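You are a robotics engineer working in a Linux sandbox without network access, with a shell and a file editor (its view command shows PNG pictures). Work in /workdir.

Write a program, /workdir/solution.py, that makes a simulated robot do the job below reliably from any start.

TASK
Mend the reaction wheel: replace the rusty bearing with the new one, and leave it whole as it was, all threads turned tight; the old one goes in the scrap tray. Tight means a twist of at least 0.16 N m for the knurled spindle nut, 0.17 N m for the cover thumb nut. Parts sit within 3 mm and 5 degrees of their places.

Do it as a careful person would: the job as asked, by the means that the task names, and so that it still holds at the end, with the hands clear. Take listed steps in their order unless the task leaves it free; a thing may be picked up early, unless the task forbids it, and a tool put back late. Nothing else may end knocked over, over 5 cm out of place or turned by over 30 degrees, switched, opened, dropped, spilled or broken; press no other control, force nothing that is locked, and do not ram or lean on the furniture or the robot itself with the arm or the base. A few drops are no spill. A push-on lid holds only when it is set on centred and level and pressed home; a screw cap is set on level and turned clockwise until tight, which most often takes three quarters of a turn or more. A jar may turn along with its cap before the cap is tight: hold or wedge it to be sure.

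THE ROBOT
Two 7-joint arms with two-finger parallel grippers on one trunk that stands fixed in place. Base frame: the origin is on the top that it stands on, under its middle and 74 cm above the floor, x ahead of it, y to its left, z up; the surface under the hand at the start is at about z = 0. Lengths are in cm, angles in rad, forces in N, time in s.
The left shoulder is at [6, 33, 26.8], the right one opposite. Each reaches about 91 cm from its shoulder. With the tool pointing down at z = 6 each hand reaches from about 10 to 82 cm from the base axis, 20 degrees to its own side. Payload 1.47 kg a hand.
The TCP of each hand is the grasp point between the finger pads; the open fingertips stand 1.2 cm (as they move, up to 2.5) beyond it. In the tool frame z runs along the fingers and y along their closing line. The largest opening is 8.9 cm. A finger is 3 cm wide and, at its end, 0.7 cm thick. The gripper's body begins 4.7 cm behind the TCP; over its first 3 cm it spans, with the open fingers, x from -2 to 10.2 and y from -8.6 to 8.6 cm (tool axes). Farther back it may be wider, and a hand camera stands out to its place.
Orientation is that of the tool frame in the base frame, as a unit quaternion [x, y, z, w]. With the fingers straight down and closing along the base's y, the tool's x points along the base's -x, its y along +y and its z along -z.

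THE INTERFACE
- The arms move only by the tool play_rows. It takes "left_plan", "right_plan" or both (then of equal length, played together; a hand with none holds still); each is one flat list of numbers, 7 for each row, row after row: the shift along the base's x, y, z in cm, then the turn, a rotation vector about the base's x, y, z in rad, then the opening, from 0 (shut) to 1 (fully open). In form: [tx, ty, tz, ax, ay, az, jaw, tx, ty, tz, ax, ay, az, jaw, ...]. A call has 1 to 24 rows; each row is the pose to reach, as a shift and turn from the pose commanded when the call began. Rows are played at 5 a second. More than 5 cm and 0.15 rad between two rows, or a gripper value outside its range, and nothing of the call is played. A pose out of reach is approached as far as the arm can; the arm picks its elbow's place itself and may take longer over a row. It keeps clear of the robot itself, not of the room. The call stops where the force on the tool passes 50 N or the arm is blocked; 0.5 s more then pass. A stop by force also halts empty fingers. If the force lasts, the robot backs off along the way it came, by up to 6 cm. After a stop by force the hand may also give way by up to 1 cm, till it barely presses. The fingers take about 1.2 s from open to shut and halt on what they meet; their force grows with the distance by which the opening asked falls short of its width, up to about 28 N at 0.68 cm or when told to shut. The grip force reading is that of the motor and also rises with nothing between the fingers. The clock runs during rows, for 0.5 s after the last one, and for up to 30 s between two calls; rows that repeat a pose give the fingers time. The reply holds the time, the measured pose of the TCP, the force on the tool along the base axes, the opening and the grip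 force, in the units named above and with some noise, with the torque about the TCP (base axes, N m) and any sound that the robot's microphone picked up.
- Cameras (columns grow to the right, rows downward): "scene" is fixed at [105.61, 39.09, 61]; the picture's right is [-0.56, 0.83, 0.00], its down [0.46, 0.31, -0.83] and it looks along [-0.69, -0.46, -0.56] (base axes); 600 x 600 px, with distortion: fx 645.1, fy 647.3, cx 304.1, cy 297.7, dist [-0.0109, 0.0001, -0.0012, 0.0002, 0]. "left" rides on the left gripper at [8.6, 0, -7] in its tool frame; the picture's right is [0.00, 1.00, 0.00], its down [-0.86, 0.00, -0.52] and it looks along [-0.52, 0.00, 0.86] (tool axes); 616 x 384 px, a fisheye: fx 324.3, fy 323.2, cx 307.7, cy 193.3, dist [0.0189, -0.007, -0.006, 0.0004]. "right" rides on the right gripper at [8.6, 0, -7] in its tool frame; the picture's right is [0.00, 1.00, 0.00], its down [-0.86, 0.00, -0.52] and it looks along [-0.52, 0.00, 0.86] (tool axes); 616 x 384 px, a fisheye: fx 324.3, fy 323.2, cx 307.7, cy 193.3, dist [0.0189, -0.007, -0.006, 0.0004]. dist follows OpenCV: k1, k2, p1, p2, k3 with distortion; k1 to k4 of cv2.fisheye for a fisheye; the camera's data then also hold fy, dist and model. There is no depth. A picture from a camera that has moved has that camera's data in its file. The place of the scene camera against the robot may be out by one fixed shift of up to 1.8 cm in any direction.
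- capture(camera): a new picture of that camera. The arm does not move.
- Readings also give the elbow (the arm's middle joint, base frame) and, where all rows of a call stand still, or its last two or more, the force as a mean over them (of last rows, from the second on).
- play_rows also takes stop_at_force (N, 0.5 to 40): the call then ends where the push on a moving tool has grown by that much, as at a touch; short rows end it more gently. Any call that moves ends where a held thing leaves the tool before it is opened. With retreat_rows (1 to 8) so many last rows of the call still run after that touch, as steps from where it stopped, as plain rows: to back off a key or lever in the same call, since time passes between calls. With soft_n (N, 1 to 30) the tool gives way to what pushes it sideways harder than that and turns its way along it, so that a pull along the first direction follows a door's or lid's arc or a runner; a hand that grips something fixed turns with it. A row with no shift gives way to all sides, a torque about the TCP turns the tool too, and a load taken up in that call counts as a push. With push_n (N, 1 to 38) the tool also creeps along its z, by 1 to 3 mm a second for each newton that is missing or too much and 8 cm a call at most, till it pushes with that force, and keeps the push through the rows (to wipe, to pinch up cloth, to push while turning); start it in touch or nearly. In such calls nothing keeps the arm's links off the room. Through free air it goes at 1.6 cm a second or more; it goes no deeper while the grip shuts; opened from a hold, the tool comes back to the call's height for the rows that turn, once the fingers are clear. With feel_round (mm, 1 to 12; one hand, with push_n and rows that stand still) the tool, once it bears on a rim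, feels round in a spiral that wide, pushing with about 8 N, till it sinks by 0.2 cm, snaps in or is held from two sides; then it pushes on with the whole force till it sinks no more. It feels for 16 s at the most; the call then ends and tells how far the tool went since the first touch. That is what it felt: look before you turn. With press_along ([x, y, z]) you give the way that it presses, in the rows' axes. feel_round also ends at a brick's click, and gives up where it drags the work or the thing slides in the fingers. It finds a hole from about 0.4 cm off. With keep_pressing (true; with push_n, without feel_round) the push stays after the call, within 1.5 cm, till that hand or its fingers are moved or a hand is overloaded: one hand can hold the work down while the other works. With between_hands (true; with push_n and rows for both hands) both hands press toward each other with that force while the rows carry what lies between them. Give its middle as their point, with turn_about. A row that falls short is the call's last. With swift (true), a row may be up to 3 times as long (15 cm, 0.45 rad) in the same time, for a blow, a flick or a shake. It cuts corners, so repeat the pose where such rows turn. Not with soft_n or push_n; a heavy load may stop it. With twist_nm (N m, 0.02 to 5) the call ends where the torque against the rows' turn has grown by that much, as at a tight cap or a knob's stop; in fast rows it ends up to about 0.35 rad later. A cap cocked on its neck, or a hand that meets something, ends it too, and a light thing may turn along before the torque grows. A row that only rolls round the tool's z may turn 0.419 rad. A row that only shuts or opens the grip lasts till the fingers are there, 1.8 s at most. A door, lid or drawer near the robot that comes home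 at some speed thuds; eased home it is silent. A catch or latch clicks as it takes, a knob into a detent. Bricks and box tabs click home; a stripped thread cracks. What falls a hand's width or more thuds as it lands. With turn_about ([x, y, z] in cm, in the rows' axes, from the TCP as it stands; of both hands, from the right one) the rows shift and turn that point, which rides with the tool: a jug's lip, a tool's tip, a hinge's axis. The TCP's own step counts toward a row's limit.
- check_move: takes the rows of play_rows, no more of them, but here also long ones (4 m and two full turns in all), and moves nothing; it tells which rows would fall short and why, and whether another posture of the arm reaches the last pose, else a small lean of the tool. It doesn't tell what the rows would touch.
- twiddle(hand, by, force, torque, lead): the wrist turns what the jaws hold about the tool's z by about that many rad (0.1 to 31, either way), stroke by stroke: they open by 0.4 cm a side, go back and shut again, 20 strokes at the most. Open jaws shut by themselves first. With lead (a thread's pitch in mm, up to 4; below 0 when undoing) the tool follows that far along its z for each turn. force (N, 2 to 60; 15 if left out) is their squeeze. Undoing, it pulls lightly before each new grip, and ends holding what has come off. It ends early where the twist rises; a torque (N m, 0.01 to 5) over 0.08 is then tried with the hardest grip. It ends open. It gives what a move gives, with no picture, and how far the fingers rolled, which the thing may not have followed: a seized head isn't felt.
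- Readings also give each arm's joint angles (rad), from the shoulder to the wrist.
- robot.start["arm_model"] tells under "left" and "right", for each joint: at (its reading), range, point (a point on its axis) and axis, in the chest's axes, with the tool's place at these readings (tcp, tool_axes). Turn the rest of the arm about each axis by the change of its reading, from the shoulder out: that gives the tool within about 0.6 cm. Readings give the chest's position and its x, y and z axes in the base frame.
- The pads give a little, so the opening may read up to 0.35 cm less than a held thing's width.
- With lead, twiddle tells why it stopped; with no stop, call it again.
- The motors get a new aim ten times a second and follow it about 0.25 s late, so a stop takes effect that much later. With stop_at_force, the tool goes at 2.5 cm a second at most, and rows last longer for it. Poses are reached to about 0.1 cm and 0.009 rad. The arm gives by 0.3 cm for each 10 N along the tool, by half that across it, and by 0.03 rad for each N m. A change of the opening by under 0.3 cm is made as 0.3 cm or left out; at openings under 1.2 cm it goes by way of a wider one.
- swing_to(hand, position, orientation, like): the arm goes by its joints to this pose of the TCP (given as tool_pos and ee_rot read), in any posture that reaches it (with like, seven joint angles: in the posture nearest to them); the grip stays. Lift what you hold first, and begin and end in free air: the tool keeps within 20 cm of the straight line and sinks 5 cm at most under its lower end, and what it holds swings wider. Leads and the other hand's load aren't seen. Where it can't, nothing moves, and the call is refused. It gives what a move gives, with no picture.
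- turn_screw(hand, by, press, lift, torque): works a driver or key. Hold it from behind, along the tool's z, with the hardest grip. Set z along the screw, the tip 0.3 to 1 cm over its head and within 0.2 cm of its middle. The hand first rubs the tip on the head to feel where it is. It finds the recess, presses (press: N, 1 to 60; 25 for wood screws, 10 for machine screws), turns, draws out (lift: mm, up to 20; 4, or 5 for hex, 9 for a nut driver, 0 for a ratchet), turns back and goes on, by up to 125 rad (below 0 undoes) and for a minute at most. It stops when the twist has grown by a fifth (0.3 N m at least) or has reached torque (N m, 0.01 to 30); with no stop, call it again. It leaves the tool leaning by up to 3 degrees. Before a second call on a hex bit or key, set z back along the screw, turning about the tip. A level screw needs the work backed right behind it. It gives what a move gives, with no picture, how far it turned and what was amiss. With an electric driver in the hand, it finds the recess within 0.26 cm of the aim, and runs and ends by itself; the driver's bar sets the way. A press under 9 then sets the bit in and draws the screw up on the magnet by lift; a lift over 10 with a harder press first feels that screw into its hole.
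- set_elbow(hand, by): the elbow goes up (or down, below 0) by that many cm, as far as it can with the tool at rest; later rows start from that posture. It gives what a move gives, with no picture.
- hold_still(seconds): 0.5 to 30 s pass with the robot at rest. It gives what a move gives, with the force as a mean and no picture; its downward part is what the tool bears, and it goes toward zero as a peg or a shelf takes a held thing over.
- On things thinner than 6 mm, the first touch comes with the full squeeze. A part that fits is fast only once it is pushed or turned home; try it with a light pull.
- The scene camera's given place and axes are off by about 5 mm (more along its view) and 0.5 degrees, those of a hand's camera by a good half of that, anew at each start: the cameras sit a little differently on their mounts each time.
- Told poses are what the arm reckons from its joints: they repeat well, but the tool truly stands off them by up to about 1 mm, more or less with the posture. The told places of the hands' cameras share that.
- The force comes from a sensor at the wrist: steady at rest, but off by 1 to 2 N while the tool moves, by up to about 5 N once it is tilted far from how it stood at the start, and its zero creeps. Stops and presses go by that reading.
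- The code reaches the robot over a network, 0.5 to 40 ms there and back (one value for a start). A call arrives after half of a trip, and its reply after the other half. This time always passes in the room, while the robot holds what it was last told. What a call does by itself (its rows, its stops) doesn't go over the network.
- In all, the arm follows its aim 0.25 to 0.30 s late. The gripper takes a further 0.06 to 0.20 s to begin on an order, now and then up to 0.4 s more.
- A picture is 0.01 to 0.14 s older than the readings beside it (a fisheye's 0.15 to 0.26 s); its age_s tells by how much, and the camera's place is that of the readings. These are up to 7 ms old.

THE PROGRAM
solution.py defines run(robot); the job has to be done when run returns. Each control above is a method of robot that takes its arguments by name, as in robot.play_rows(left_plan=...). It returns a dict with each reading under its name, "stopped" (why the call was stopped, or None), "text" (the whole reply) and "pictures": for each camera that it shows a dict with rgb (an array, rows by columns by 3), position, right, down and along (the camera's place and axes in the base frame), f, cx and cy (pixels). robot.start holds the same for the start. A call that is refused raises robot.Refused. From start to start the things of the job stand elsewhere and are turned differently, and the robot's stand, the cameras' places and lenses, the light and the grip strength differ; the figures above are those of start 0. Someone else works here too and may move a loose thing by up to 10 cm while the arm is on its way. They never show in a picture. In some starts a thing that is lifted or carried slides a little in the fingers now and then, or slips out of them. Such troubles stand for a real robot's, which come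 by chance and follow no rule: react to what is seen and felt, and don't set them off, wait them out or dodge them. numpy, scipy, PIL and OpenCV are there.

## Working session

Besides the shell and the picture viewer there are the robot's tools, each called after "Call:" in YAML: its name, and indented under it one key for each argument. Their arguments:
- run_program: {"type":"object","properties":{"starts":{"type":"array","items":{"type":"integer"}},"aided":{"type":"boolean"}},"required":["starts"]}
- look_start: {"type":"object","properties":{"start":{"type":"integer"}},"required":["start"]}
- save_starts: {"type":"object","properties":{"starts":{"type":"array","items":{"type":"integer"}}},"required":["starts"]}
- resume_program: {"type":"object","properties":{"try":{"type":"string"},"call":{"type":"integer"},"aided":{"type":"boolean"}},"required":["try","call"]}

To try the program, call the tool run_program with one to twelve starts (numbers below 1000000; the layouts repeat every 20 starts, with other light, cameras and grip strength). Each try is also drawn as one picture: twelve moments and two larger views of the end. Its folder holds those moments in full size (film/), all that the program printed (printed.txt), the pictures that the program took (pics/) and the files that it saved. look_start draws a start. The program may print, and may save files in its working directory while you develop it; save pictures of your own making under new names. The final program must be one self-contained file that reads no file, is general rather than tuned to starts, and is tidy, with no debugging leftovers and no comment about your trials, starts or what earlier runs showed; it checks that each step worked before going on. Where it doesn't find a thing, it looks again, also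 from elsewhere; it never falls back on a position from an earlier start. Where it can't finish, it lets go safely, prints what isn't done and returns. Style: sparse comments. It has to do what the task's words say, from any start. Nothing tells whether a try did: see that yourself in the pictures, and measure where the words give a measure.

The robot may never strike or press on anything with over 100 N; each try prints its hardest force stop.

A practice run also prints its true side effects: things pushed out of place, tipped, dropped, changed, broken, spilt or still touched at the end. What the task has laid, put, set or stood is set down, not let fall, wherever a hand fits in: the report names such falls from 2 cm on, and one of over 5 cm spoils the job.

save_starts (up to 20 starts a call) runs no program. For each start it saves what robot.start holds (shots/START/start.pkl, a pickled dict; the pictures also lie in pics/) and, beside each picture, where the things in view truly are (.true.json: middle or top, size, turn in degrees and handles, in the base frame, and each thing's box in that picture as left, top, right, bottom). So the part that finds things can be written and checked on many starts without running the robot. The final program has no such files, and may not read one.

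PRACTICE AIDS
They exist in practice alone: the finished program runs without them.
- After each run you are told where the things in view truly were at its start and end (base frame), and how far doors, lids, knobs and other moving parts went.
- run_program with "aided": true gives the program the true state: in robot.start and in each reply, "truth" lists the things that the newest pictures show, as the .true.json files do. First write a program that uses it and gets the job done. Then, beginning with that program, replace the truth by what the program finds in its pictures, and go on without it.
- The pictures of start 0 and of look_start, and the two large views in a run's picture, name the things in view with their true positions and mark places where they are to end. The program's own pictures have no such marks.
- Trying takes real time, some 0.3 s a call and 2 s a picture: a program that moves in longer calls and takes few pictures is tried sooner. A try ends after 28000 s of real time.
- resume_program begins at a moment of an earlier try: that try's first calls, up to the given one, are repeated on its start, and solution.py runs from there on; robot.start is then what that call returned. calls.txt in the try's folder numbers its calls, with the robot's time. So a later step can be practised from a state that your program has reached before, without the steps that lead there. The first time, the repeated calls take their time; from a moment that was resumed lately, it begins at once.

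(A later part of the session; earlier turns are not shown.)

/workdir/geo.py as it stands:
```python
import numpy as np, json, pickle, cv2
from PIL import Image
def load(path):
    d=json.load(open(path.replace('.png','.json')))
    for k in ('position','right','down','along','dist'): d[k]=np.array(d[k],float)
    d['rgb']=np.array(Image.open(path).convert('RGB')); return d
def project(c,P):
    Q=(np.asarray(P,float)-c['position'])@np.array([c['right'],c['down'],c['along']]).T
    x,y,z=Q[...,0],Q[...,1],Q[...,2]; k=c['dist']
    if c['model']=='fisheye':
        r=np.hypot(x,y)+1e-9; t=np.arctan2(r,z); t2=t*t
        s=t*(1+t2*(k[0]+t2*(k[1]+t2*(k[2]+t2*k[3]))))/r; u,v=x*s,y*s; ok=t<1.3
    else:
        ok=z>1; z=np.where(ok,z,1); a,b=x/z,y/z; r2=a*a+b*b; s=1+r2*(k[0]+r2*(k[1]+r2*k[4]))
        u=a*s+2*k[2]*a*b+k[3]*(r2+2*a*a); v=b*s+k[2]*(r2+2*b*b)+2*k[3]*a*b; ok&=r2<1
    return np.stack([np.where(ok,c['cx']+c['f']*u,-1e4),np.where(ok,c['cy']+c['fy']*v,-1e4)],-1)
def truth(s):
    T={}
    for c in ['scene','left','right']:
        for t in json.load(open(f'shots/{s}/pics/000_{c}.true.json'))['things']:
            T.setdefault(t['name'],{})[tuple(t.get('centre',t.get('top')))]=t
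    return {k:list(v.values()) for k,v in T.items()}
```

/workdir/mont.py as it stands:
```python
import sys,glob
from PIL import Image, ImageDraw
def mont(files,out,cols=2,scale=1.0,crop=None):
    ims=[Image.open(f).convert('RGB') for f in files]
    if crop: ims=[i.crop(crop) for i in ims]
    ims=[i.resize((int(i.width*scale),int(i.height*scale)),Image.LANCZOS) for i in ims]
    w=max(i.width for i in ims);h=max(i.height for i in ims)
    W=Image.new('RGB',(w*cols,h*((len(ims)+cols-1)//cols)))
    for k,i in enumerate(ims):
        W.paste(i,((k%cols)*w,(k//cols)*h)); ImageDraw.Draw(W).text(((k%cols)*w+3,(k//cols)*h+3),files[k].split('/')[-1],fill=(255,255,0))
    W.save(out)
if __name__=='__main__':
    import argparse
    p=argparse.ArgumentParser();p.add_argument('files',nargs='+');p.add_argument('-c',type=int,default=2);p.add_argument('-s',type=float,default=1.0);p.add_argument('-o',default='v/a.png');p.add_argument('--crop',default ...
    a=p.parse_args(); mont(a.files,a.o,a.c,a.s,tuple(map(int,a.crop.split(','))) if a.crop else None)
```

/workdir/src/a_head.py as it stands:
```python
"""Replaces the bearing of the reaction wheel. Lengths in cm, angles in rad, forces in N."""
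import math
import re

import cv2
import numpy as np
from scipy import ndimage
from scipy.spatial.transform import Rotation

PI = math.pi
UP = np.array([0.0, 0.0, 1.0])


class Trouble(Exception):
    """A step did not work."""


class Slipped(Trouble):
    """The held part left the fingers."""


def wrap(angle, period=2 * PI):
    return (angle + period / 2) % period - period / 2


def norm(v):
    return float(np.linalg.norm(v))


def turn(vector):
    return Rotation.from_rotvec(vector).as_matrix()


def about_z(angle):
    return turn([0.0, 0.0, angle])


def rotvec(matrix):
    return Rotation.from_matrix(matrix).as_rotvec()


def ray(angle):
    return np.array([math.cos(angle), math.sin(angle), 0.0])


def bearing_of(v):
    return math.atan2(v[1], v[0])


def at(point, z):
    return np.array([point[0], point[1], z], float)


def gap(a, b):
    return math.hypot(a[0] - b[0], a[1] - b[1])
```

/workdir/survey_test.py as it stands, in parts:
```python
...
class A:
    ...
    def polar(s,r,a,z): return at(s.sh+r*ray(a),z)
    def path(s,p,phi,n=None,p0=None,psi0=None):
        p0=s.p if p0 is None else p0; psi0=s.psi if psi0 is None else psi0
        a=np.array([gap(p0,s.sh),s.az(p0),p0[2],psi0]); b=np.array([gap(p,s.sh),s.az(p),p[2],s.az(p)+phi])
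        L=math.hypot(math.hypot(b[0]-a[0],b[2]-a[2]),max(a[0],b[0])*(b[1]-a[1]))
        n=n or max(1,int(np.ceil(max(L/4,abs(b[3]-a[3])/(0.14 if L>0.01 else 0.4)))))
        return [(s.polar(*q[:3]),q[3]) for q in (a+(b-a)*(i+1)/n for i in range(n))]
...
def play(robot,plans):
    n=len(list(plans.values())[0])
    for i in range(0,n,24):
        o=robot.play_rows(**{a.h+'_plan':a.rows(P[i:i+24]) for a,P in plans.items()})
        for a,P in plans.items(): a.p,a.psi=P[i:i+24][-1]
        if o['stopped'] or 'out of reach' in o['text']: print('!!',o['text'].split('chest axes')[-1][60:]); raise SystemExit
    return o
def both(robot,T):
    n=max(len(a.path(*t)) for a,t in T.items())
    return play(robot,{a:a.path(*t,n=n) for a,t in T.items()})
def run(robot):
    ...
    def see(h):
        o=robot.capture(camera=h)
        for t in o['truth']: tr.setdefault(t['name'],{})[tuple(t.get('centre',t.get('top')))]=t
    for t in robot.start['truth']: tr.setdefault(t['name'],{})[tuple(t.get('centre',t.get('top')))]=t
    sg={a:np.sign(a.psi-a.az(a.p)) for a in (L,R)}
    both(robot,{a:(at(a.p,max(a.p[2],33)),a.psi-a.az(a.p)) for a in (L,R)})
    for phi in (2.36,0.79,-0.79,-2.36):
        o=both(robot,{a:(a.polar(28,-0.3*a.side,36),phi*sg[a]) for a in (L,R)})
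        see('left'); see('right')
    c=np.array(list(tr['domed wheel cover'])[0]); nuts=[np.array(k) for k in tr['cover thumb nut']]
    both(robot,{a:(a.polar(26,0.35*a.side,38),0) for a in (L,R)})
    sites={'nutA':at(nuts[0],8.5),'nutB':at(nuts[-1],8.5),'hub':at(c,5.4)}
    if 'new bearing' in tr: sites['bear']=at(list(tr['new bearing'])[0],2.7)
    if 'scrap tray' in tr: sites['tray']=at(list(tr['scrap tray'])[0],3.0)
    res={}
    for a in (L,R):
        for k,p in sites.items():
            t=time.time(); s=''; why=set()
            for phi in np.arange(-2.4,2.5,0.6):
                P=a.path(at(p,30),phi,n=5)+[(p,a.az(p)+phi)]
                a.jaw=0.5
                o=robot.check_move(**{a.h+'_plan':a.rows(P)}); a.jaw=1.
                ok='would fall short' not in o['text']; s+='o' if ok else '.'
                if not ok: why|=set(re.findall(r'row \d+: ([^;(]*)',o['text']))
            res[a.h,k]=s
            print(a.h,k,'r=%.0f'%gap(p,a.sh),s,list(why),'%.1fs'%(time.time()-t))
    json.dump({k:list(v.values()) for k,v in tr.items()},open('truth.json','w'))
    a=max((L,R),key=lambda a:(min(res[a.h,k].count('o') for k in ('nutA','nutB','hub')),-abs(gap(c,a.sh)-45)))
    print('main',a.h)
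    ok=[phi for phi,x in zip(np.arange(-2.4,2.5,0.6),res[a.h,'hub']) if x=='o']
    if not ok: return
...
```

View /workdir/v/a.png

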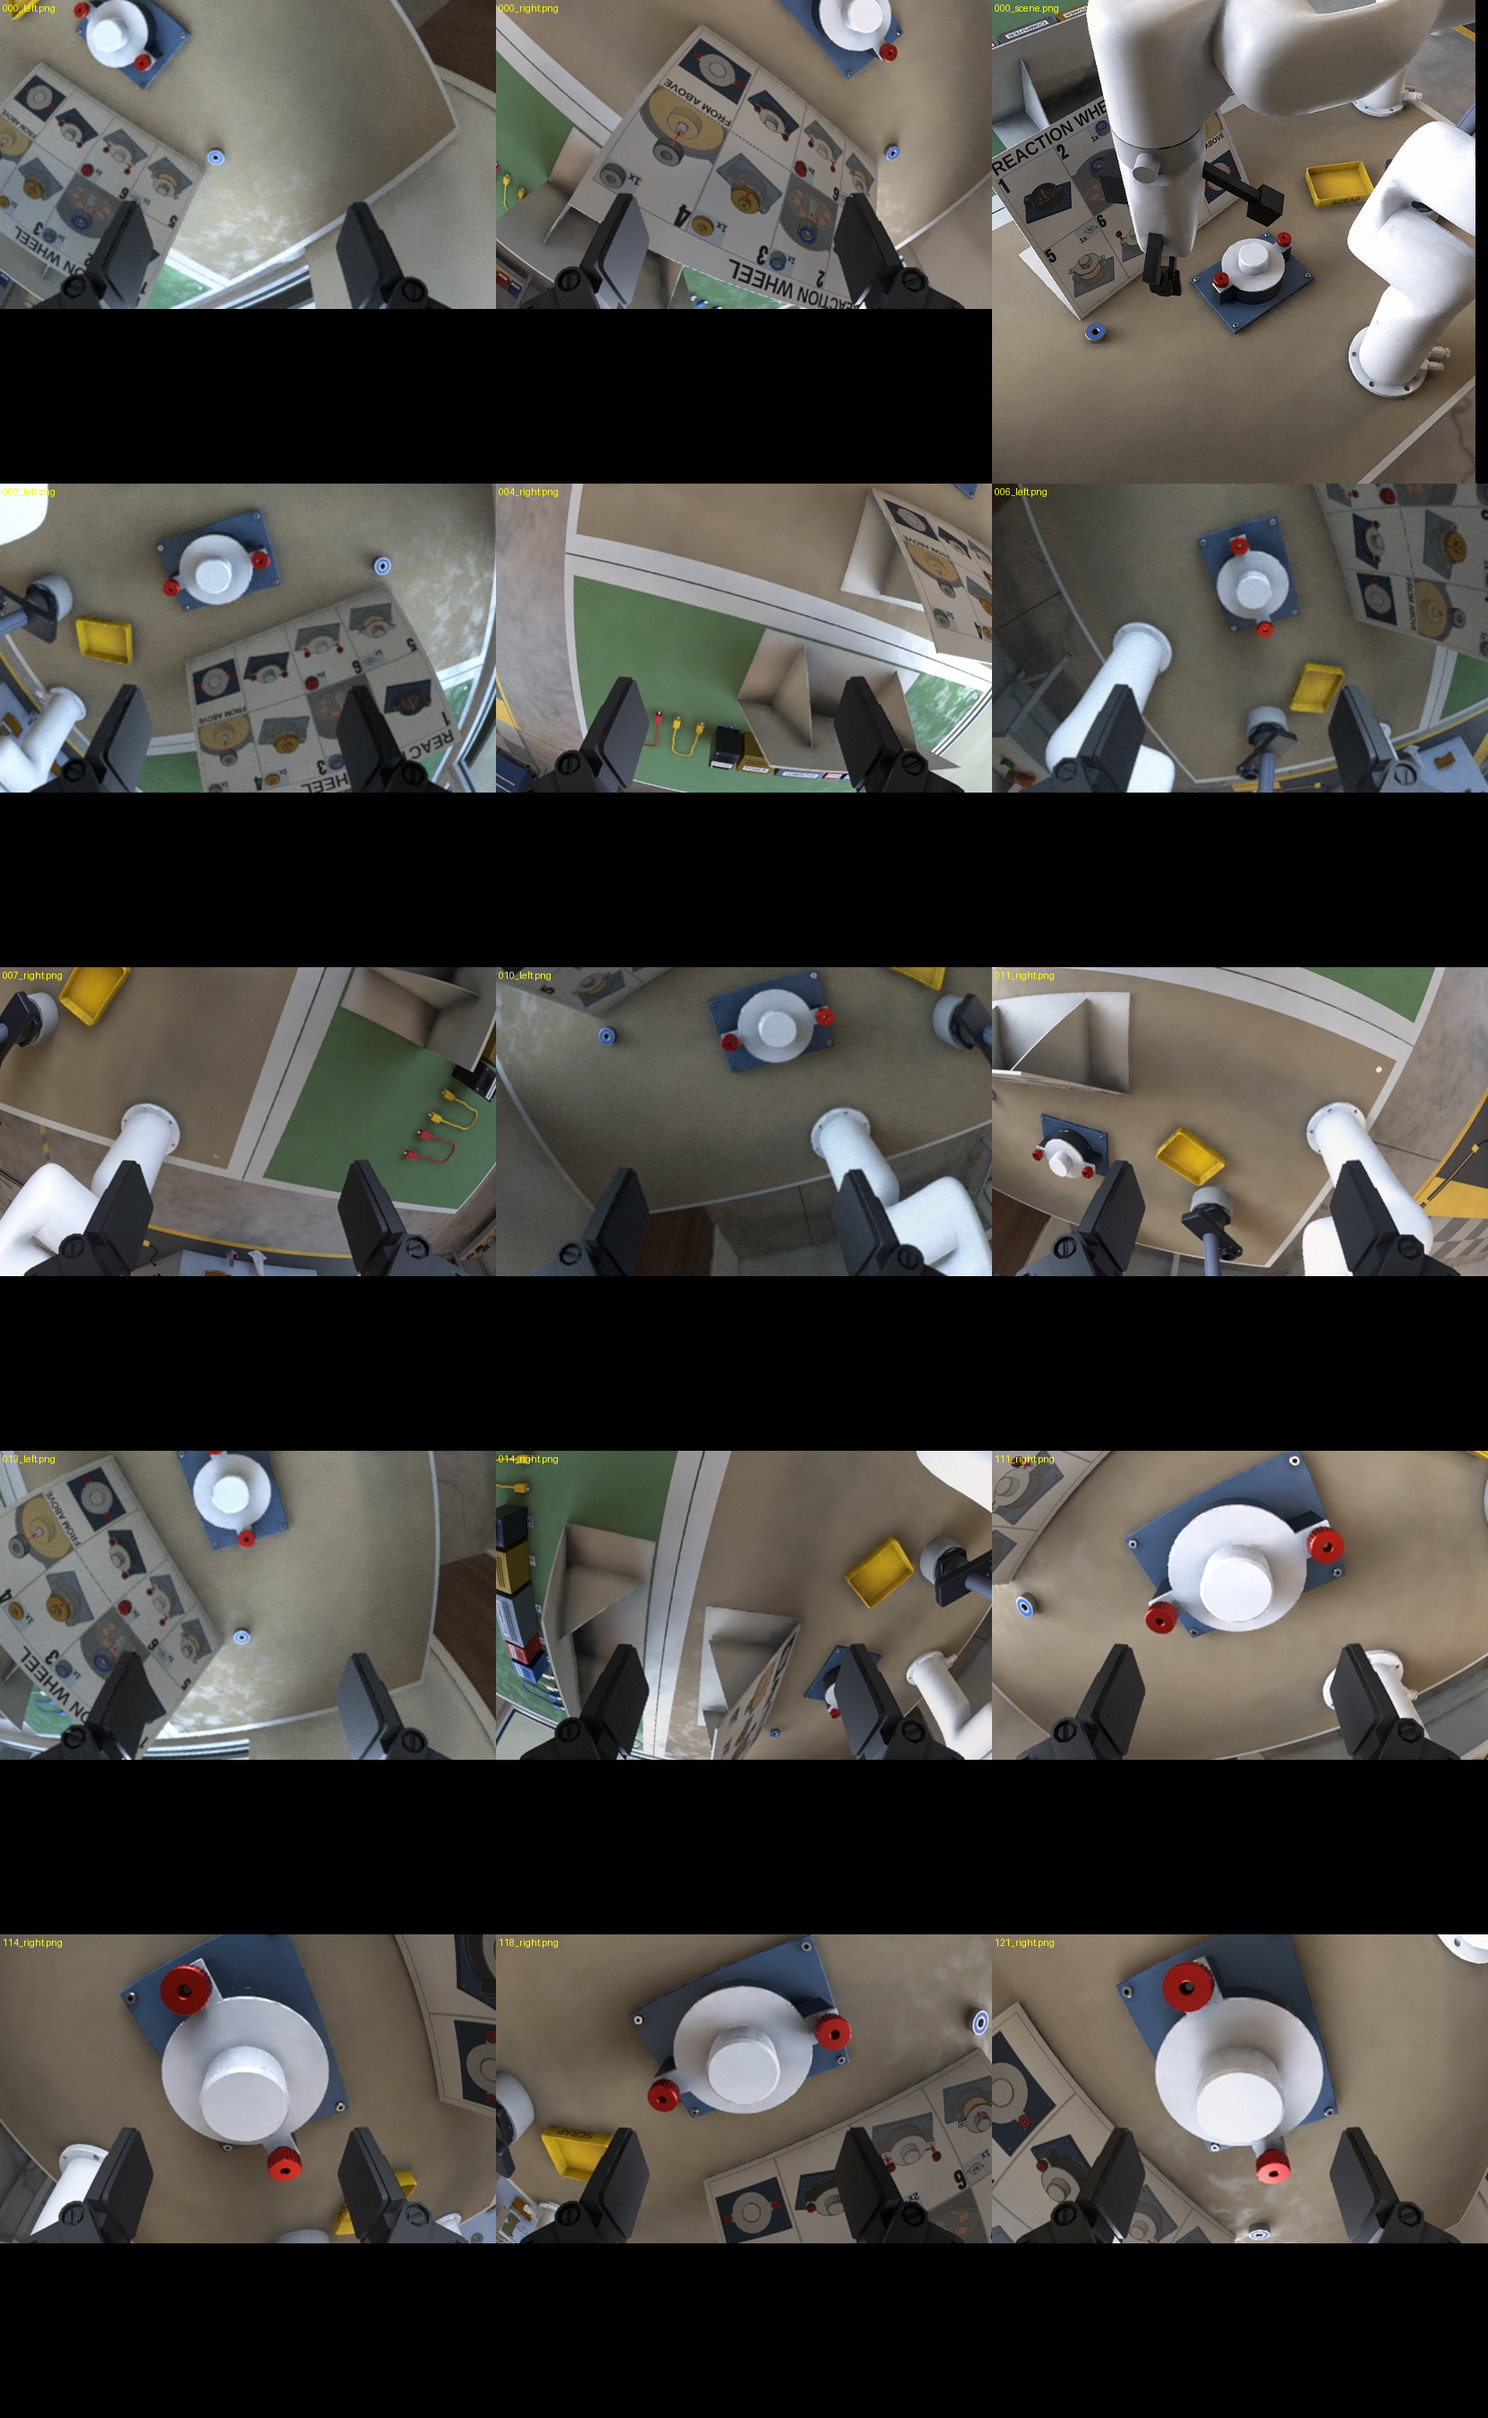

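```bash
cd /workdir; cat > tab.py <<'E'
import numpy as np, json, glob, math
from geo import truth
for s in range(20):
    T=truth(s)
    for f in glob.glob(f'runs/014_start{s}/truth.json'): T.update(json.load(open(f)))
    g=lambda n:(T[n][0] if n in T else None)
    cv=g('domed wheel cover'); 
    if cv is None: print(s,'no cover',list(T)); continue
    c=np.array(cv['centre'][:2]); y=math.radians(cv['yaw']); R=np.array([[math.cos(y),math.sin(y)],[-math.sin(y),math.cos(y)]])
    out='%2d w %s %4d r=%2.0f/%2.0f'%(s,c,cv['yaw'],np.hypot(*(c-[6,33])),np.hypot(*(c-[6,-33])))
    for n in ('leaflet','scrap tray','new bearing'):
        t=g(n)
        if t is None: out+=' | ?'; continue
        p=np.array(t['centre'][:2]); q=R@(p-c)
        out+=' | %s (%3.0f,%3.0f) %4.0f'%(n[:4],*q,(t['yaw']-cv['yaw']+180)%360-180)
        if n!='leaflet': out+=' r=%2.0f/%2.0f'%(np.hypot(*(p-[6,33])),np.hypot(*(p-[6,-33])))
    print(out)
E
python3 tab.py
```

```text
 0 w [55.5  3.7] -180 r=58/62 | leaf (-10, 25)   13 | scra ( 26, 17)   36 r=52/30 | new  (-11,  1)  137 r=68/70
 1 w [29.6 20.6] -135 r=27/59 | leaf ( -9, 24)    8 | scra ( 28,  7)  -27 r=38/30 | new  (-27,  7)  166 r=48/83
 2 w [44.5 -3.7]    0 r=53/48 | leaf ( 12, 30)   -4 | ? | new  (-19,  9)    6 r=34/43
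 3 w [21.3 10.5]  -90 r=27/46 | leaf (  9, 30)   -2 | scra ( 33, -3)    6 r=57/17 | new  (-16, -0)  -42 r=17/61
 4 w [29.6 13.6] -135 r=31/52 | leaf ( -7, 24)   -2 | ? | new  (-13, -5)  110 r=30/66
 5 w [26.3 15.5]  -90 r=27/53 | leaf ( -5, 28)   -4 | ? | new  ( -3, 10)   65 r=34/60
 6 w [33.1 17.1] -135 r=31/57 | leaf (  8, 27)    2 | scra ( 24,  6)   60 r=40/33 | new  (-22, -2) -120 r=41/78
 7 w [  8.7 -10.5]   90 r=44/23 | ? | scra ( 23, -3)  125 r=21/46 | new  ( -3,-11)  -92 r=48/24
 8 w [55.5  3.7] -180 r=58/62 | leaf (-10, 23)   16 | scra ( 22, -1)  -19 r=39/46 | new  (-17, -7)  109 r=70/80
 9 w [55.5  3.7] -180 r=58/62 | leaf ( -5, 24)   -3 | scra ( 26,  5)   20 r=41/40 | new  (-15,  6)  169 r=74/72
10 w [21.3 10.5]  -90 r=27/46 | leaf (  5, 27)    9 | ? | new  (-30,  7)  114 r=24/77
11 w [29.6 20.6] -135 r=27/59 | leaf (  4, 25)    4 | scra ( 19,  2)   54 r=29/41 | new  (-12,  2)    5 r=34/69
12 w [45.5  3.7] -180 r=49/54 | leaf (-10, 20)   -2 | scra ( 27, 12)   21 r=43/27 | new  (-16, -5) -174 r=61/70
13 w [22.5 13.6] -135 r=25/49 | leaf ( -4, 28)  -11 | scra ( 31, 13)  -15 r=51/16 | new  (-11, -1)   66 r=26/59
14 w [55.5  3.7] -180 r=58/62 | leaf ( -7, 22)   -6 | scra ( 18, -4)  -32 r=41/51 | new  (-15,  5)  -88 r=73/72
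15 w [45.5  3.7] -180 r=49/54 | leaf (-10, 19)    0 | scra ( 22, -6)  -20 r=29/46 | new  (  9,-11) -151 r=36/57
16 w [29.6 13.6] -135 r=31/52 | leaf (  2, 25)    5 | scra ( 16,  4) -116 r=37/36 | new  (-21, -1)  101 r=38/72
17 w [29.6 20.6] -135 r=27/59 | leaf ( -4, 27)    2 | ? | new  ( -2, 11)   99 r=37/57
18 w [55.5  3.7] -180 r=58/62 | leaf ( -9, 25)   10 | scra ( 27, 10)  -28 r=45/35 | new  (-14, -2) -154 r=68/74
19 w [33.1 17.1] -135 r=31/57 | leaf ( -3, 25)   -9 | ? | new  (-17, -1)  141 r=38/73
```

```bash
cd /workdir; for d in runs/0{05,06,07,08,09,10,11}_start12; do echo $d $(ls $d/pics/*.png | xargs -n1 basename | tr '\n' ' '); done
```

```text
runs/005_start12 027_left.png 034_left.png 043_left.png 051_left.png 054_left.png 055_scene.png 059_left.png 063_left.png 070_left.png 078_left.png 086_left.png 094_left.png 102_left.png 110_left.png 118_left.png 126_left.png 133_left.png 141_left.png 143_left.png
runs/006_start12 146_left.png 156_left.png 159_left.png 161_left.png 162_scene.png 164_scene.png 167_left.png 171_left.png 173_left.png
runs/007_start12 176_left.png 179_left.png 190_left.png 204_left.png 218_left.png 232_left.png 246_left.png 248_left.png 254_left.png 257_left.png 259_left.png 261_left.png 263_left.png 265_left.png 267_scene.png 270_left.png 273_left.png 275_left.png 277_left.png 279_left.png
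runs/008_start12 265_left.png 268_left.png 271_left.png 274_left.png 277_left.png 280_left.png 282_left.png 284_left.png 286_left.png 288_left.png 290_scene.png 293_left.png 296_left.png 298_left.png 300_left.png 302_left.png
runs/009_start12 304_left.png 307_left.png 312_left.png 314_left.png 317_left.png 322_left.png 324_left.png 326_left.png 329_left.png 333_left.png 336_left.png 341_left.png 345_left.png 349_left.png 353_left.png 357_left.png 360_left.png 361_scene.png 366_left.png 369_left.png 372_left.png 376_left.png 381_left.png 385_left.png 389_left.png 392_left.png
runs/010_start12 395_left.png 397_left.png 405_left.png 410_left.png 412_left.png 419_left.png 421_left.png 431_left.png 441_left.png 450_left.png 460_left.png 465_left.png 477_left.png 481_left.png
runs/011_start12 483_left.png 488_left.png 490_left.png 493_left.png 495_left.png 498_left.png 500_left.png 506_left.png 509_left.png 511_left.png 514_left.png 516_left.png 519_left.png 521_left.png 529_left.png 533_left.png 536_left.png 542_left.png 545_left.png 551_left.png 554_left.png 561_left.png 564_left.png 615_left.png 620_left.png 630_left.png 634_left.png 636_left.png 639_left.png
```

```bash
cd /workdir; python3 mont.py runs/006_start12/pics/{146,156,159,161,167,171,173}_left.png runs/007_start12/pics/{176,179,248,254,257}_left.png runs/008_start12/pics/{265,268,271,274,277,280,282,284,286,288,293,296}_left.png -c 4 -s 0.75
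```

```text
(no output)
```

View /workdir/v/a.png

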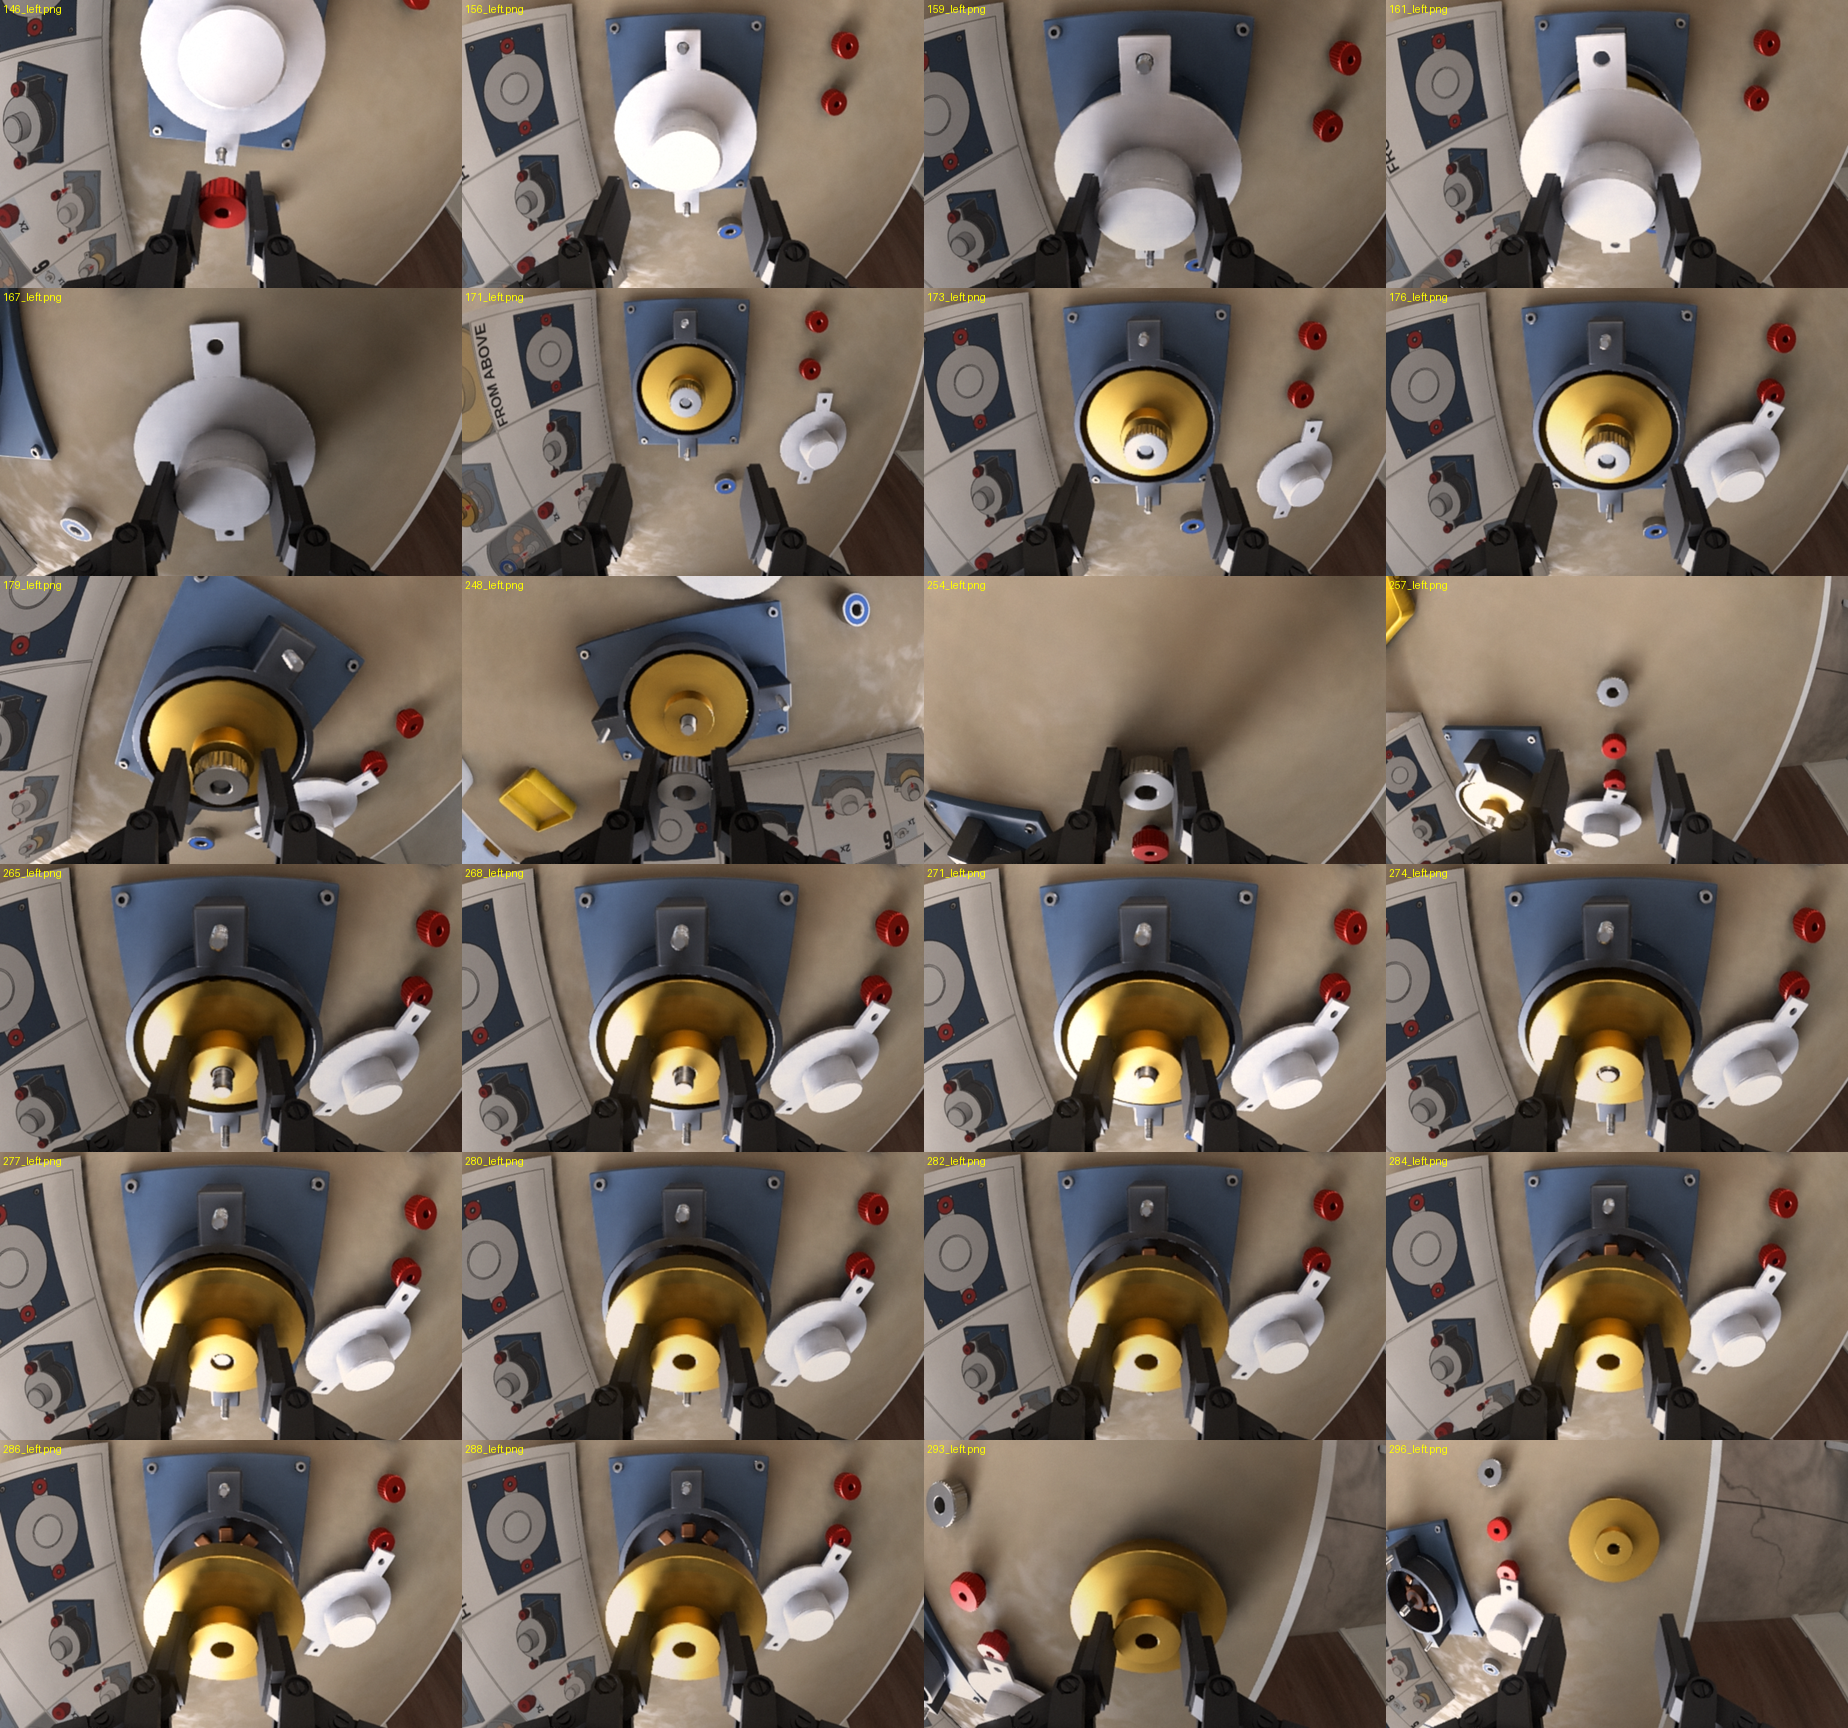

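```bash
cd /workdir; python3 - <<'E'
s=open('survey_test.py').read()
i=s.index("    c=np.array(list(tr['domed wheel cover'])[0])")
s=s[:i]+'''    c=np.array(list(tr['domed wheel cover'])[0])
    a=min((L,R),key=lambda a:abs(gap(c,a.sh)-41)); b=R if a is L else L
    both(robot,{a:(a.polar(28,0,36),0),b:(b.polar(34,0.9*b.side,38),0)})
    play(robot,{a:a.path(at(c,33),-2.0)})
    try:
        for phi,z in ((-2.2,24),(-2.2,12.5),(-0.75,16),(0.75,12.5),(2.2,16)):
            play(robot,{a:a.path(a.p,phi)})
            P=a.path(at(c,z),phi); o=play(robot,{a:P+P[-1:]}); see(a.h)
            print(a.h,np.round(o[a.h+'_elbow']),o[a.h+'_joint angles'][6],round(phi,2))
        o=play(robot,{a:a.path(at(c,30),0)})
        print('err',np.round(np.array(o[a.h+'_tool_pos'])-a.p,2))
    finally:
        json.dump({k:list(v.values()) for k,v in tr.items()},open('truth.json','w'))
'''
open('survey2.py','w').write(s)
E
cp survey2.py solution.py
```

```text
(no output)
```

Call:
run_program:
  starts: [0,4,5,6,8,10,11,14,15,16,17,18]
  aided: true

```text
start 0: the program ran to its end; ended at 29 s after 31 calls; force stops 0; side effects: none; picture: runs/015_start0/film.png
truly, at the start (base frame, cm): new bearing middle [66.8, 2.5, 0.7], turned -43.0 degrees; domed wheel cover middle [55.5, 3.7, 6.9], turned -180.0 degrees; cover thumb nut middle [62.3, 3.7, 6.6], turned -180.0 degrees; cover thumb nut middle [48.7, 3.7, 6.6], turned -180.0 degrees; scrap top [29.2, -13.7, 0.4], turned -144.0 degrees; scrap tray middle [29.2, -13.7, 1.3], turned -144.0 degrees; leaflet middle [65.1, -21.0, 13.3], turned -167.0 degrees
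truly, at the end (base frame, cm): new bearing middle [66.8, 2.5, 0.7], turned -43.0 degrees; domed wheel cover middle [55.5, 3.7, 6.9], turned -180.0 degrees; cover thumb nut middle [62.3, 3.7, 6.6], turned -180.0 degrees; cover thumb nut middle [48.7, 3.7, 6.6], turned -180.0 degrees; scrap top [29.2, -13.7, 0.4], turned -144.0 degrees; leaflet middle [65.1, -21.0, 13.3], turned -167.0 degrees; wiring chart middle [55.5, -53.6, 13.3], turned 0.0 degrees; scrap tray middle [29.2, -13.7, 1.3], turned -144.0 degrees
left [19. 26. 52.] -2.183 -2.2
left [21. 24. 51.] -2.189 -2.2
left [19. 23. 52.] -0.813 -0.75
left [19. 20. 50.] 0.593 0.75
left [17. 18. 50.] 1.957 2.2
err [0.01 0.05 0.  ]

start 4: the program ran to its end; ended at 31 s after 31 calls; force stops 0; side effects: none; picture: runs/015_start4/film.png
truly, at the start (base frame, cm): new bearing middle [35.6, 26.0, 0.7], turned -25.0 degrees; domed wheel cover middle [29.6, 13.6, 6.9], turned -135.0 degrees; cover thumb nut middle [34.4, 18.4, 6.6], turned -135.0 degrees; cover thumb nut middle [24.7, 8.8, 6.6], turned -135.0 degrees; scrap top [17.0, -7.5, 0.4], turned -158.0 degrees; leaflet middle [51.5, 1.9, 13.3], turned -137.0 degrees
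truly, at the end (base frame, cm): new bearing middle [35.6, 26.0, 0.7], turned -25.0 degrees; domed wheel cover middle [29.6, 13.6, 6.9], turned -135.0 degrees; cover thumb nut middle [34.4, 18.4, 6.6], turned -135.0 degrees; cover thumb nut middle [24.7, 8.8, 6.6], turned -135.0 degrees; scrap top [17.0, -7.5, 0.4], turned -158.0 degrees; leaflet middle [51.5, 1.9, 13.3], turned -137.0 degrees; scrap tray middle [17.0, -7.5, 1.3], turned -158.0 degrees
left [ 0. 45. 54.] -2.042 -2.2
left [ 3. 41. 55.] -2.042 -2.2
left [-0. 40. 55.] -0.716 -0.75
left [-1. 35. 56.] 0.658 0.75
left [-5. 34. 55.] 1.984 2.2
err [-0.02  0.03  0.07]

start 5: the program ran to its end; ended at 34 s after 32 calls; force stops 0; side effects: none; picture: runs/015_start5/film.png
truly, at the start (base frame, cm): new bearing middle [36.8, 18.9, 0.7], turned -25.0 degrees; domed wheel cover middle [26.3, 15.5, 6.9], turned -90.0 degrees; cover thumb nut middle [26.3, 22.3, 6.6], turned -90.0 degrees; cover thumb nut middle [26.3, 8.7, 6.6], turned -90.0 degrees; scrap top [23.4, -18.5, 0.4], turned -62.0 degrees; leaflet middle [54.5, 20.7, 13.3], turned -94.0 degrees; wiring chart middle [83.6, 15.5, 13.3], turned 90.0 degrees
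truly, at the end (base frame, cm): new bearing middle [36.8, 18.9, 0.7], turned -25.0 degrees; domed wheel cover middle [26.3, 15.5, 6.9], turned -90.0 degrees; cover thumb nut middle [26.3, 22.3, 6.6], turned -90.0 degrees; cover thumb nut middle [26.3, 8.7, 6.6], turned -90.0 degrees; scrap top [23.4, -18.5, 0.4], turned -62.0 degrees; leaflet middle [54.5, 20.7, 13.3], turned -94.0 degrees
right [ -6. -12.  44.] 1.574 -2.2
right [ -6. -11.  43.] 1.564 -2.2
right [ -3. -15.  49.] 0.253 -0.75
right [  1. -16.  51.] -1.126 0.75
right [  5. -19.  53.] -2.41 2.2
err [-0.04  0.02  0.02]

start 6: the program ran to its end; ended at 32 s after 31 calls; force stops 0; side effects: none; picture: runs/015_start6/film.png
truly, at the start (base frame, cm): new bearing middle [47.2, 33.7, 0.7], turned 105.0 degrees; domed wheel cover middle [33.1, 17.1, 6.9], turned -135.0 degrees; cover thumb nut middle [37.9, 21.9, 6.6], turned -135.0 degrees; cover thumb nut middle [28.3, 12.3, 6.6], turned -135.0 degrees; scrap top [20.6, -3.9, 0.4], turned -75.0 degrees; leaflet middle [45.9, -7.7, 13.3], turned -133.0 degrees; scrap tray middle [20.6, -3.9, 1.3], turned -75.0 degrees
truly, at the end (base frame, cm): new bearing middle [47.2, 33.7, 0.7], turned 105.0 degrees; domed wheel cover middle [33.1, 17.1, 6.9], turned -135.0 degrees; cover thumb nut middle [37.9, 21.9, 6.6], turned -135.0 degrees; cover thumb nut middle [28.3, 12.3, 6.6], turned -135.0 degrees; leaflet middle [45.9, -7.7, 13.3], turned -133.0 degrees; scrap tray middle [20.6, -3.9, 1.3], turned -75.0 degrees
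left [-1. 42. 54.] -2.098 -2.2
left [ 2. 38. 56.] -2.107 -2.2
left [-1. 37. 56.] -0.757 -0.75
left [-1. 33. 56.] 0.625 0.75
left [-5. 30. 54.] 1.943 2.2
err [0.06 0.01 0.01]

start 8: the program ran to its end; ended at 31 s after 31 calls; force stops 0; side effects: none; picture: runs/015_start8/film.png
truly, at the start (base frame, cm): new bearing middle [72.3, 11.2, 0.7], turned -71.0 degrees; domed wheel cover middle [55.5, 3.7, 6.9], turned -180.0 degrees; cover thumb nut middle [62.3, 3.7, 6.6], turned -180.0 degrees; cover thumb nut middle [48.7, 3.7, 6.6], turned -180.0 degrees; scrap top [33.2, 4.7, 0.4], turned 161.0 degrees; scrap tray middle [33.2, 4.7, 1.3], turned 161.0 degrees; leaflet middle [65.6, -19.1, 13.3], turned -164.0 degrees
truly, at the end (base frame, cm): new bearing middle [72.3, 11.2, 0.7], turned -71.0 degrees; domed wheel cover middle [55.5, 3.7, 6.9], turned -180.0 degrees; cover thumb nut middle [62.3, 3.7, 6.6], turned -180.0 degrees; cover thumb nut middle [48.7, 3.7, 6.6], turned -180.0 degrees; scrap top [33.2, 4.7, 0.4], turned 161.0 degrees; leaflet middle [65.6, -19.1, 13.3], turned -164.0 degrees; scrap tray middle [33.2, 4.7, 1.3], turned 161.0 degrees; wiring chart middle [55.5, -53.6, 13.3], turned 0.0 degrees
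left [18. 24. 52.] -2.269 -2.2
left [20. 22. 51.] -2.304 -2.2
left [18. 20. 51.] -0.927 -0.75
left [17. 16. 49.] 0.436 0.75
left [15. 14. 48.] 1.794 2.2
err [0.01 0.01 0.01]

start 10: the program ran to its end; ended at 30 s after 31 calls; force stops 0; side effects: none; picture: runs/015_start10/film.png
truly, at the start (base frame, cm): new bearing middle [28.5, 40.4, 0.7], turned 24.0 degrees; domed wheel cover middle [21.3, 10.5, 6.9], turned -90.0 degrees; cover thumb nut middle [21.3, 17.3, 6.6], turned -90.0 degrees; cover thumb nut middle [21.3, 3.7, 6.6], turned -90.0 degrees; scrap top [19.1, -22.6, 0.4], turned -78.0 degrees; leaflet middle [48.3, 5.5, 13.3], turned -81.0 degrees
truly, at the end (base frame, cm): new bearing middle [28.5, 40.4, 0.7], turned 24.0 degrees; domed wheel cover middle [21.3, 10.5, 6.9], turned -90.0 degrees; cover thumb nut middle [21.3, 17.3, 6.6], turned -90.0 degrees; cover thumb nut middle [21.3, 3.7, 6.6], turned -90.0 degrees; scrap top [19.1, -22.6, 0.4], turned -78.0 degrees; leaflet middle [48.3, 5.5, 13.3], turned -81.0 degrees; scrap tray middle [19.1, -22.6, 1.3], turned -78.0 degrees
right [-11. -17.  45.] 1.525 -2.2
right [-10. -17.  46.] 1.541 -2.2
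right [ -4. -22.  52.] 0.314 -0.75
right [  2. -22.  54.] -1.019 0.75
right [  6. -26.  56.] -2.292 2.2
err [-0.01  0.02  0.01]

start 11: the program ran to its end; ended at 33 s after 31 calls; force stops 0; side effects: none; picture: runs/015_start11/film.png
truly, at the start (base frame, cm): new bearing middle [39.8, 27.7, 0.7], turned -130.0 degrees; domed wheel cover middle [29.6, 20.6, 6.9], turned -135.0 degrees; cover thumb nut middle [34.4, 25.5, 6.6], turned -135.0 degrees; cover thumb nut middle [24.7, 15.8, 6.6], turned -135.0 degrees; scrap top [17.3, 6.1, 0.4], turned -81.0 degrees; leaflet middle [44.3, 0.5, 13.3], turned -131.0 degrees; scrap tray middle [17.3, 6.1, 1.3], turned -81.0 degrees
truly, at the end (base frame, cm): new bearing middle [39.8, 27.7, 0.7], turned -130.0 degrees; domed wheel cover middle [29.6, 20.6, 6.9], turned -135.0 degrees; cover thumb nut middle [34.4, 25.5, 6.6], turned -135.0 degrees; cover thumb nut middle [24.7, 15.8, 6.6], turned -135.0 degrees; scrap top [17.3, 6.1, 0.4], turned -81.0 degrees; leaflet middle [44.3, 0.5, 13.3], turned -131.0 degrees; scrap tray middle [17.3, 6.1, 1.3], turned -81.0 degrees
left [-4. 47. 51.] -1.958 -2.2
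left [-1. 44. 53.] -1.957 -2.2
left [-5. 41. 53.] -0.679 -0.75
left [-6. 35. 54.] 0.623 0.75
left [-10.  31.  52.] 1.906 2.2
err [0.   0.   0.07]

start 14: the program ran to its end; ended at 32 s after 31 calls; force stops 0; side effects: none; picture: runs/015_start14/film.png
truly, at the start (base frame, cm): new bearing middle [70.8, -1.6, 0.7], turned 92.0 degrees; domed wheel cover middle [55.5, 3.7, 6.9], turned -180.0 degrees; cover thumb nut middle [62.3, 3.7, 6.6], turned -180.0 degrees; cover thumb nut middle [48.7, 3.7, 6.6], turned -180.0 degrees; scrap top [37.8, 7.5, 0.4], turned 148.0 degrees; scrap tray middle [37.8, 7.5, 1.3], turned 148.0 degrees; leaflet middle [62.5, -18.3, 13.3], turned 174.0 degrees
truly, at the end (base frame, cm): new bearing middle [70.8, -1.6, 0.7], turned 92.0 degrees; domed wheel cover middle [55.5, 3.7, 6.9], turned -180.0 degrees; cover thumb nut middle [62.3, 3.7, 6.6], turned -180.0 degrees; cover thumb nut middle [48.7, 3.7, 6.6], turned -180.0 degrees; scrap top [37.8, 7.5, 0.4], turned 148.0 degrees; leaflet middle [62.5, -18.3, 13.3], turned 174.0 degrees; scrap tray middle [37.8, 7.5, 1.3], turned 148.0 degrees; wiring chart middle [55.5, -53.6, 13.3], turned 0.0 degrees
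left [19. 26. 52.] -2.176 -2.2
left [21. 24. 51.] -2.176 -2.2
left [20. 24. 52.] -0.794 -0.75
left [19. 21. 50.] 0.613 0.75
left [17. 19. 51.] 1.976 2.2
err [ 0.02 -0.07  0.01]

start 15: the program ran to its end; ended at 30 s after 31 calls; force stops 0; side effects: none; picture: runs/015_start15/film.png
truly, at the start (base frame, cm): new bearing middle [36.5, 14.8, 0.7], turned 29.0 degrees; domed wheel cover middle [45.5, 3.7, 6.9], turned -180.0 degrees; cover thumb nut middle [52.3, 3.7, 6.6], turned -180.0 degrees; cover thumb nut middle [38.7, 3.7, 6.6], turned -180.0 degrees; scrap top [23.2, 9.9, 0.4], turned 160.0 degrees; leaflet middle [55.4, -15.0, 13.3], turned -180.0 degrees; scrap tray middle [23.2, 9.9, 1.3], turned 160.0 degrees
truly, at the end (base frame, cm): new bearing middle [36.5, 14.8, 0.7], turned 29.0 degrees; domed wheel cover middle [45.5, 3.7, 6.9], turned -180.0 degrees; cover thumb nut middle [52.3, 3.7, 6.6], turned -180.0 degrees; cover thumb nut middle [38.7, 3.7, 6.6], turned -180.0 degrees; scrap top [23.2, 9.9, 0.4], turned 160.0 degrees; leaflet middle [55.4, -15.0, 13.3], turned -180.0 degrees; wiring chart middle [45.5, -53.6, 13.3], turned 0.0 degrees; scrap tray middle [23.2, 9.9, 1.3], turned 160.0 degrees
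left [12. 29. 56.] -2.197 -2.2
left [14. 26. 55.] -2.217 -2.2
left [13. 27. 55.] -0.78 -0.75
left [14. 25. 54.] 0.682 0.75
left [12. 26. 55.] 2.131 2.2
err [-0.02  0.06 -0.05]

start 16: the program ran to its end; ended at 30 s after 31 calls; force stops 0; side effects: none; picture: runs/015_start16/film.png
truly, at the start (base frame, cm): new bearing middle [43.5, 29.0, 0.7], turned -34.0 degrees; domed wheel cover middle [29.6, 13.6, 6.9], turned -135.0 degrees; cover thumb nut middle [34.4, 18.4, 6.6], turned -135.0 degrees; cover thumb nut middle [24.7, 8.8, 6.6], turned -135.0 degrees; scrap top [21.0, -0.3, 0.4], turned 109.0 degrees; leaflet middle [45.9, -5.0, 13.3], turned -130.0 degrees; scrap tray middle [21.0, -0.3, 1.3], turned 109.0 degrees
truly, at the end (base frame, cm): new bearing middle [43.5, 29.0, 0.7], turned -34.0 degrees; domed wheel cover middle [29.6, 13.6, 6.9], turned -135.0 degrees; cover thumb nut middle [34.4, 18.4, 6.6], turned -135.0 degrees; cover thumb nut middle [24.7, 8.8, 6.6], turned -135.0 degrees; scrap top [21.0, -0.3, 0.4], turned 109.0 degrees; leaflet middle [45.9, -5.0, 13.3], turned -130.0 degrees; scrap tray middle [21.0, -0.3, 1.3], turned 109.0 degrees
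left [ 4. 48. 52.] -1.892 -2.2
left [ 6. 44. 54.] -1.892 -2.2
left [ 2. 43. 55.] -0.586 -0.75
left [ 1. 38. 56.] 0.77 0.75
left [-3. 37. 55.] 2.112 2.2
err [0.02 0.01 0.  ]

start 17: the program ran to its end; ended at 31 s after 31 calls; force stops 0; side effects: none; picture: runs/015_start17/film.png
truly, at the start (base frame, cm): new bearing middle [38.5, 14.3, 0.7], turned -36.0 degrees; domed wheel cover middle [29.6, 20.6, 6.9], turned -135.0 degrees; cover thumb nut middle [34.4, 25.5, 6.6], turned -135.0 degrees; cover thumb nut middle [24.7, 15.8, 6.6], turned -135.0 degrees; scrap top [13.7, 8.2, 0.4], turned -180.0 degrees; leaflet middle [51.2, 4.6, 13.3], turned -133.0 degrees; wiring chart middle [70.1, -19.9, 13.3], turned 45.0 degrees
truly, at the end (base frame, cm): new bearing middle [38.5, 14.3, 0.7], turned -36.0 degrees; domed wheel cover middle [29.6, 20.6, 6.9], turned -135.0 degrees; cover thumb nut middle [34.4, 25.5, 6.6], turned -135.0 degrees; cover thumb nut middle [24.7, 15.8, 6.6], turned -135.0 degrees; scrap top [13.7, 8.2, 0.4], turned -180.0 degrees; leaflet middle [51.2, 4.6, 13.3], turned -133.0 degrees; scrap tray middle [13.7, 8.2, 1.3], turned -180.0 degrees
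left [-2. 49. 51.] -1.899 -2.2
left [-0. 46. 53.] -1.897 -2.2
left [-4. 43. 53.] -0.628 -0.75
left [-5. 36. 54.] 0.665 0.75
left [-10.  32.  52.] 1.948 2.2
err [-0.02  0.04  0.  ]

start 18: the program ran to its end; ended at 29 s after 31 calls; force stops 0; side effects: none; picture: runs/015_start18/film.png
truly, at the start (base frame, cm): new bearing middle [69.0, 6.2, 0.7], turned 26.0 degrees; domed wheel cover middle [55.5, 3.7, 6.9], turned -180.0 degrees; cover thumb nut middle [62.3, 3.7, 6.6], turned -180.0 degrees; cover thumb nut middle [48.7, 3.7, 6.6], turned -180.0 degrees; scrap top [28.3, -6.3, 0.4], turned 152.0 degrees; scrap tray middle [28.3, -6.3, 1.3], turned 152.0 degrees; leaflet middle [64.2, -21.4, 13.3], turned -170.0 degrees
truly, at the end (base frame, cm): new bearing middle [69.0, 6.2, 0.7], turned 26.0 degrees; domed wheel cover middle [55.5, 3.7, 6.9], turned -180.0 degrees; cover thumb nut middle [62.3, 3.7, 6.6], turned -180.0 degrees; cover thumb nut middle [48.7, 3.7, 6.6], turned -180.0 degrees; scrap top [28.3, -6.3, 0.4], turned 152.0 degrees; leaflet middle [64.2, -21.4, 13.3], turned -170.0 degrees; scrap tray middle [28.3, -6.3, 1.3], turned 152.0 degrees; wiring chart middle [55.5, -53.6, 13.3], turned 0.0 degrees
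left [20. 28. 52.] -2.101 -2.2
left [23. 27. 50.] -2.059 -2.2
left [21. 26. 51.] -0.702 -0.75
left [21. 24. 51.] 0.726 0.75
left [19. 22. 51.] 2.11 2.2
err [-0.01  0.04 -0.01]
```

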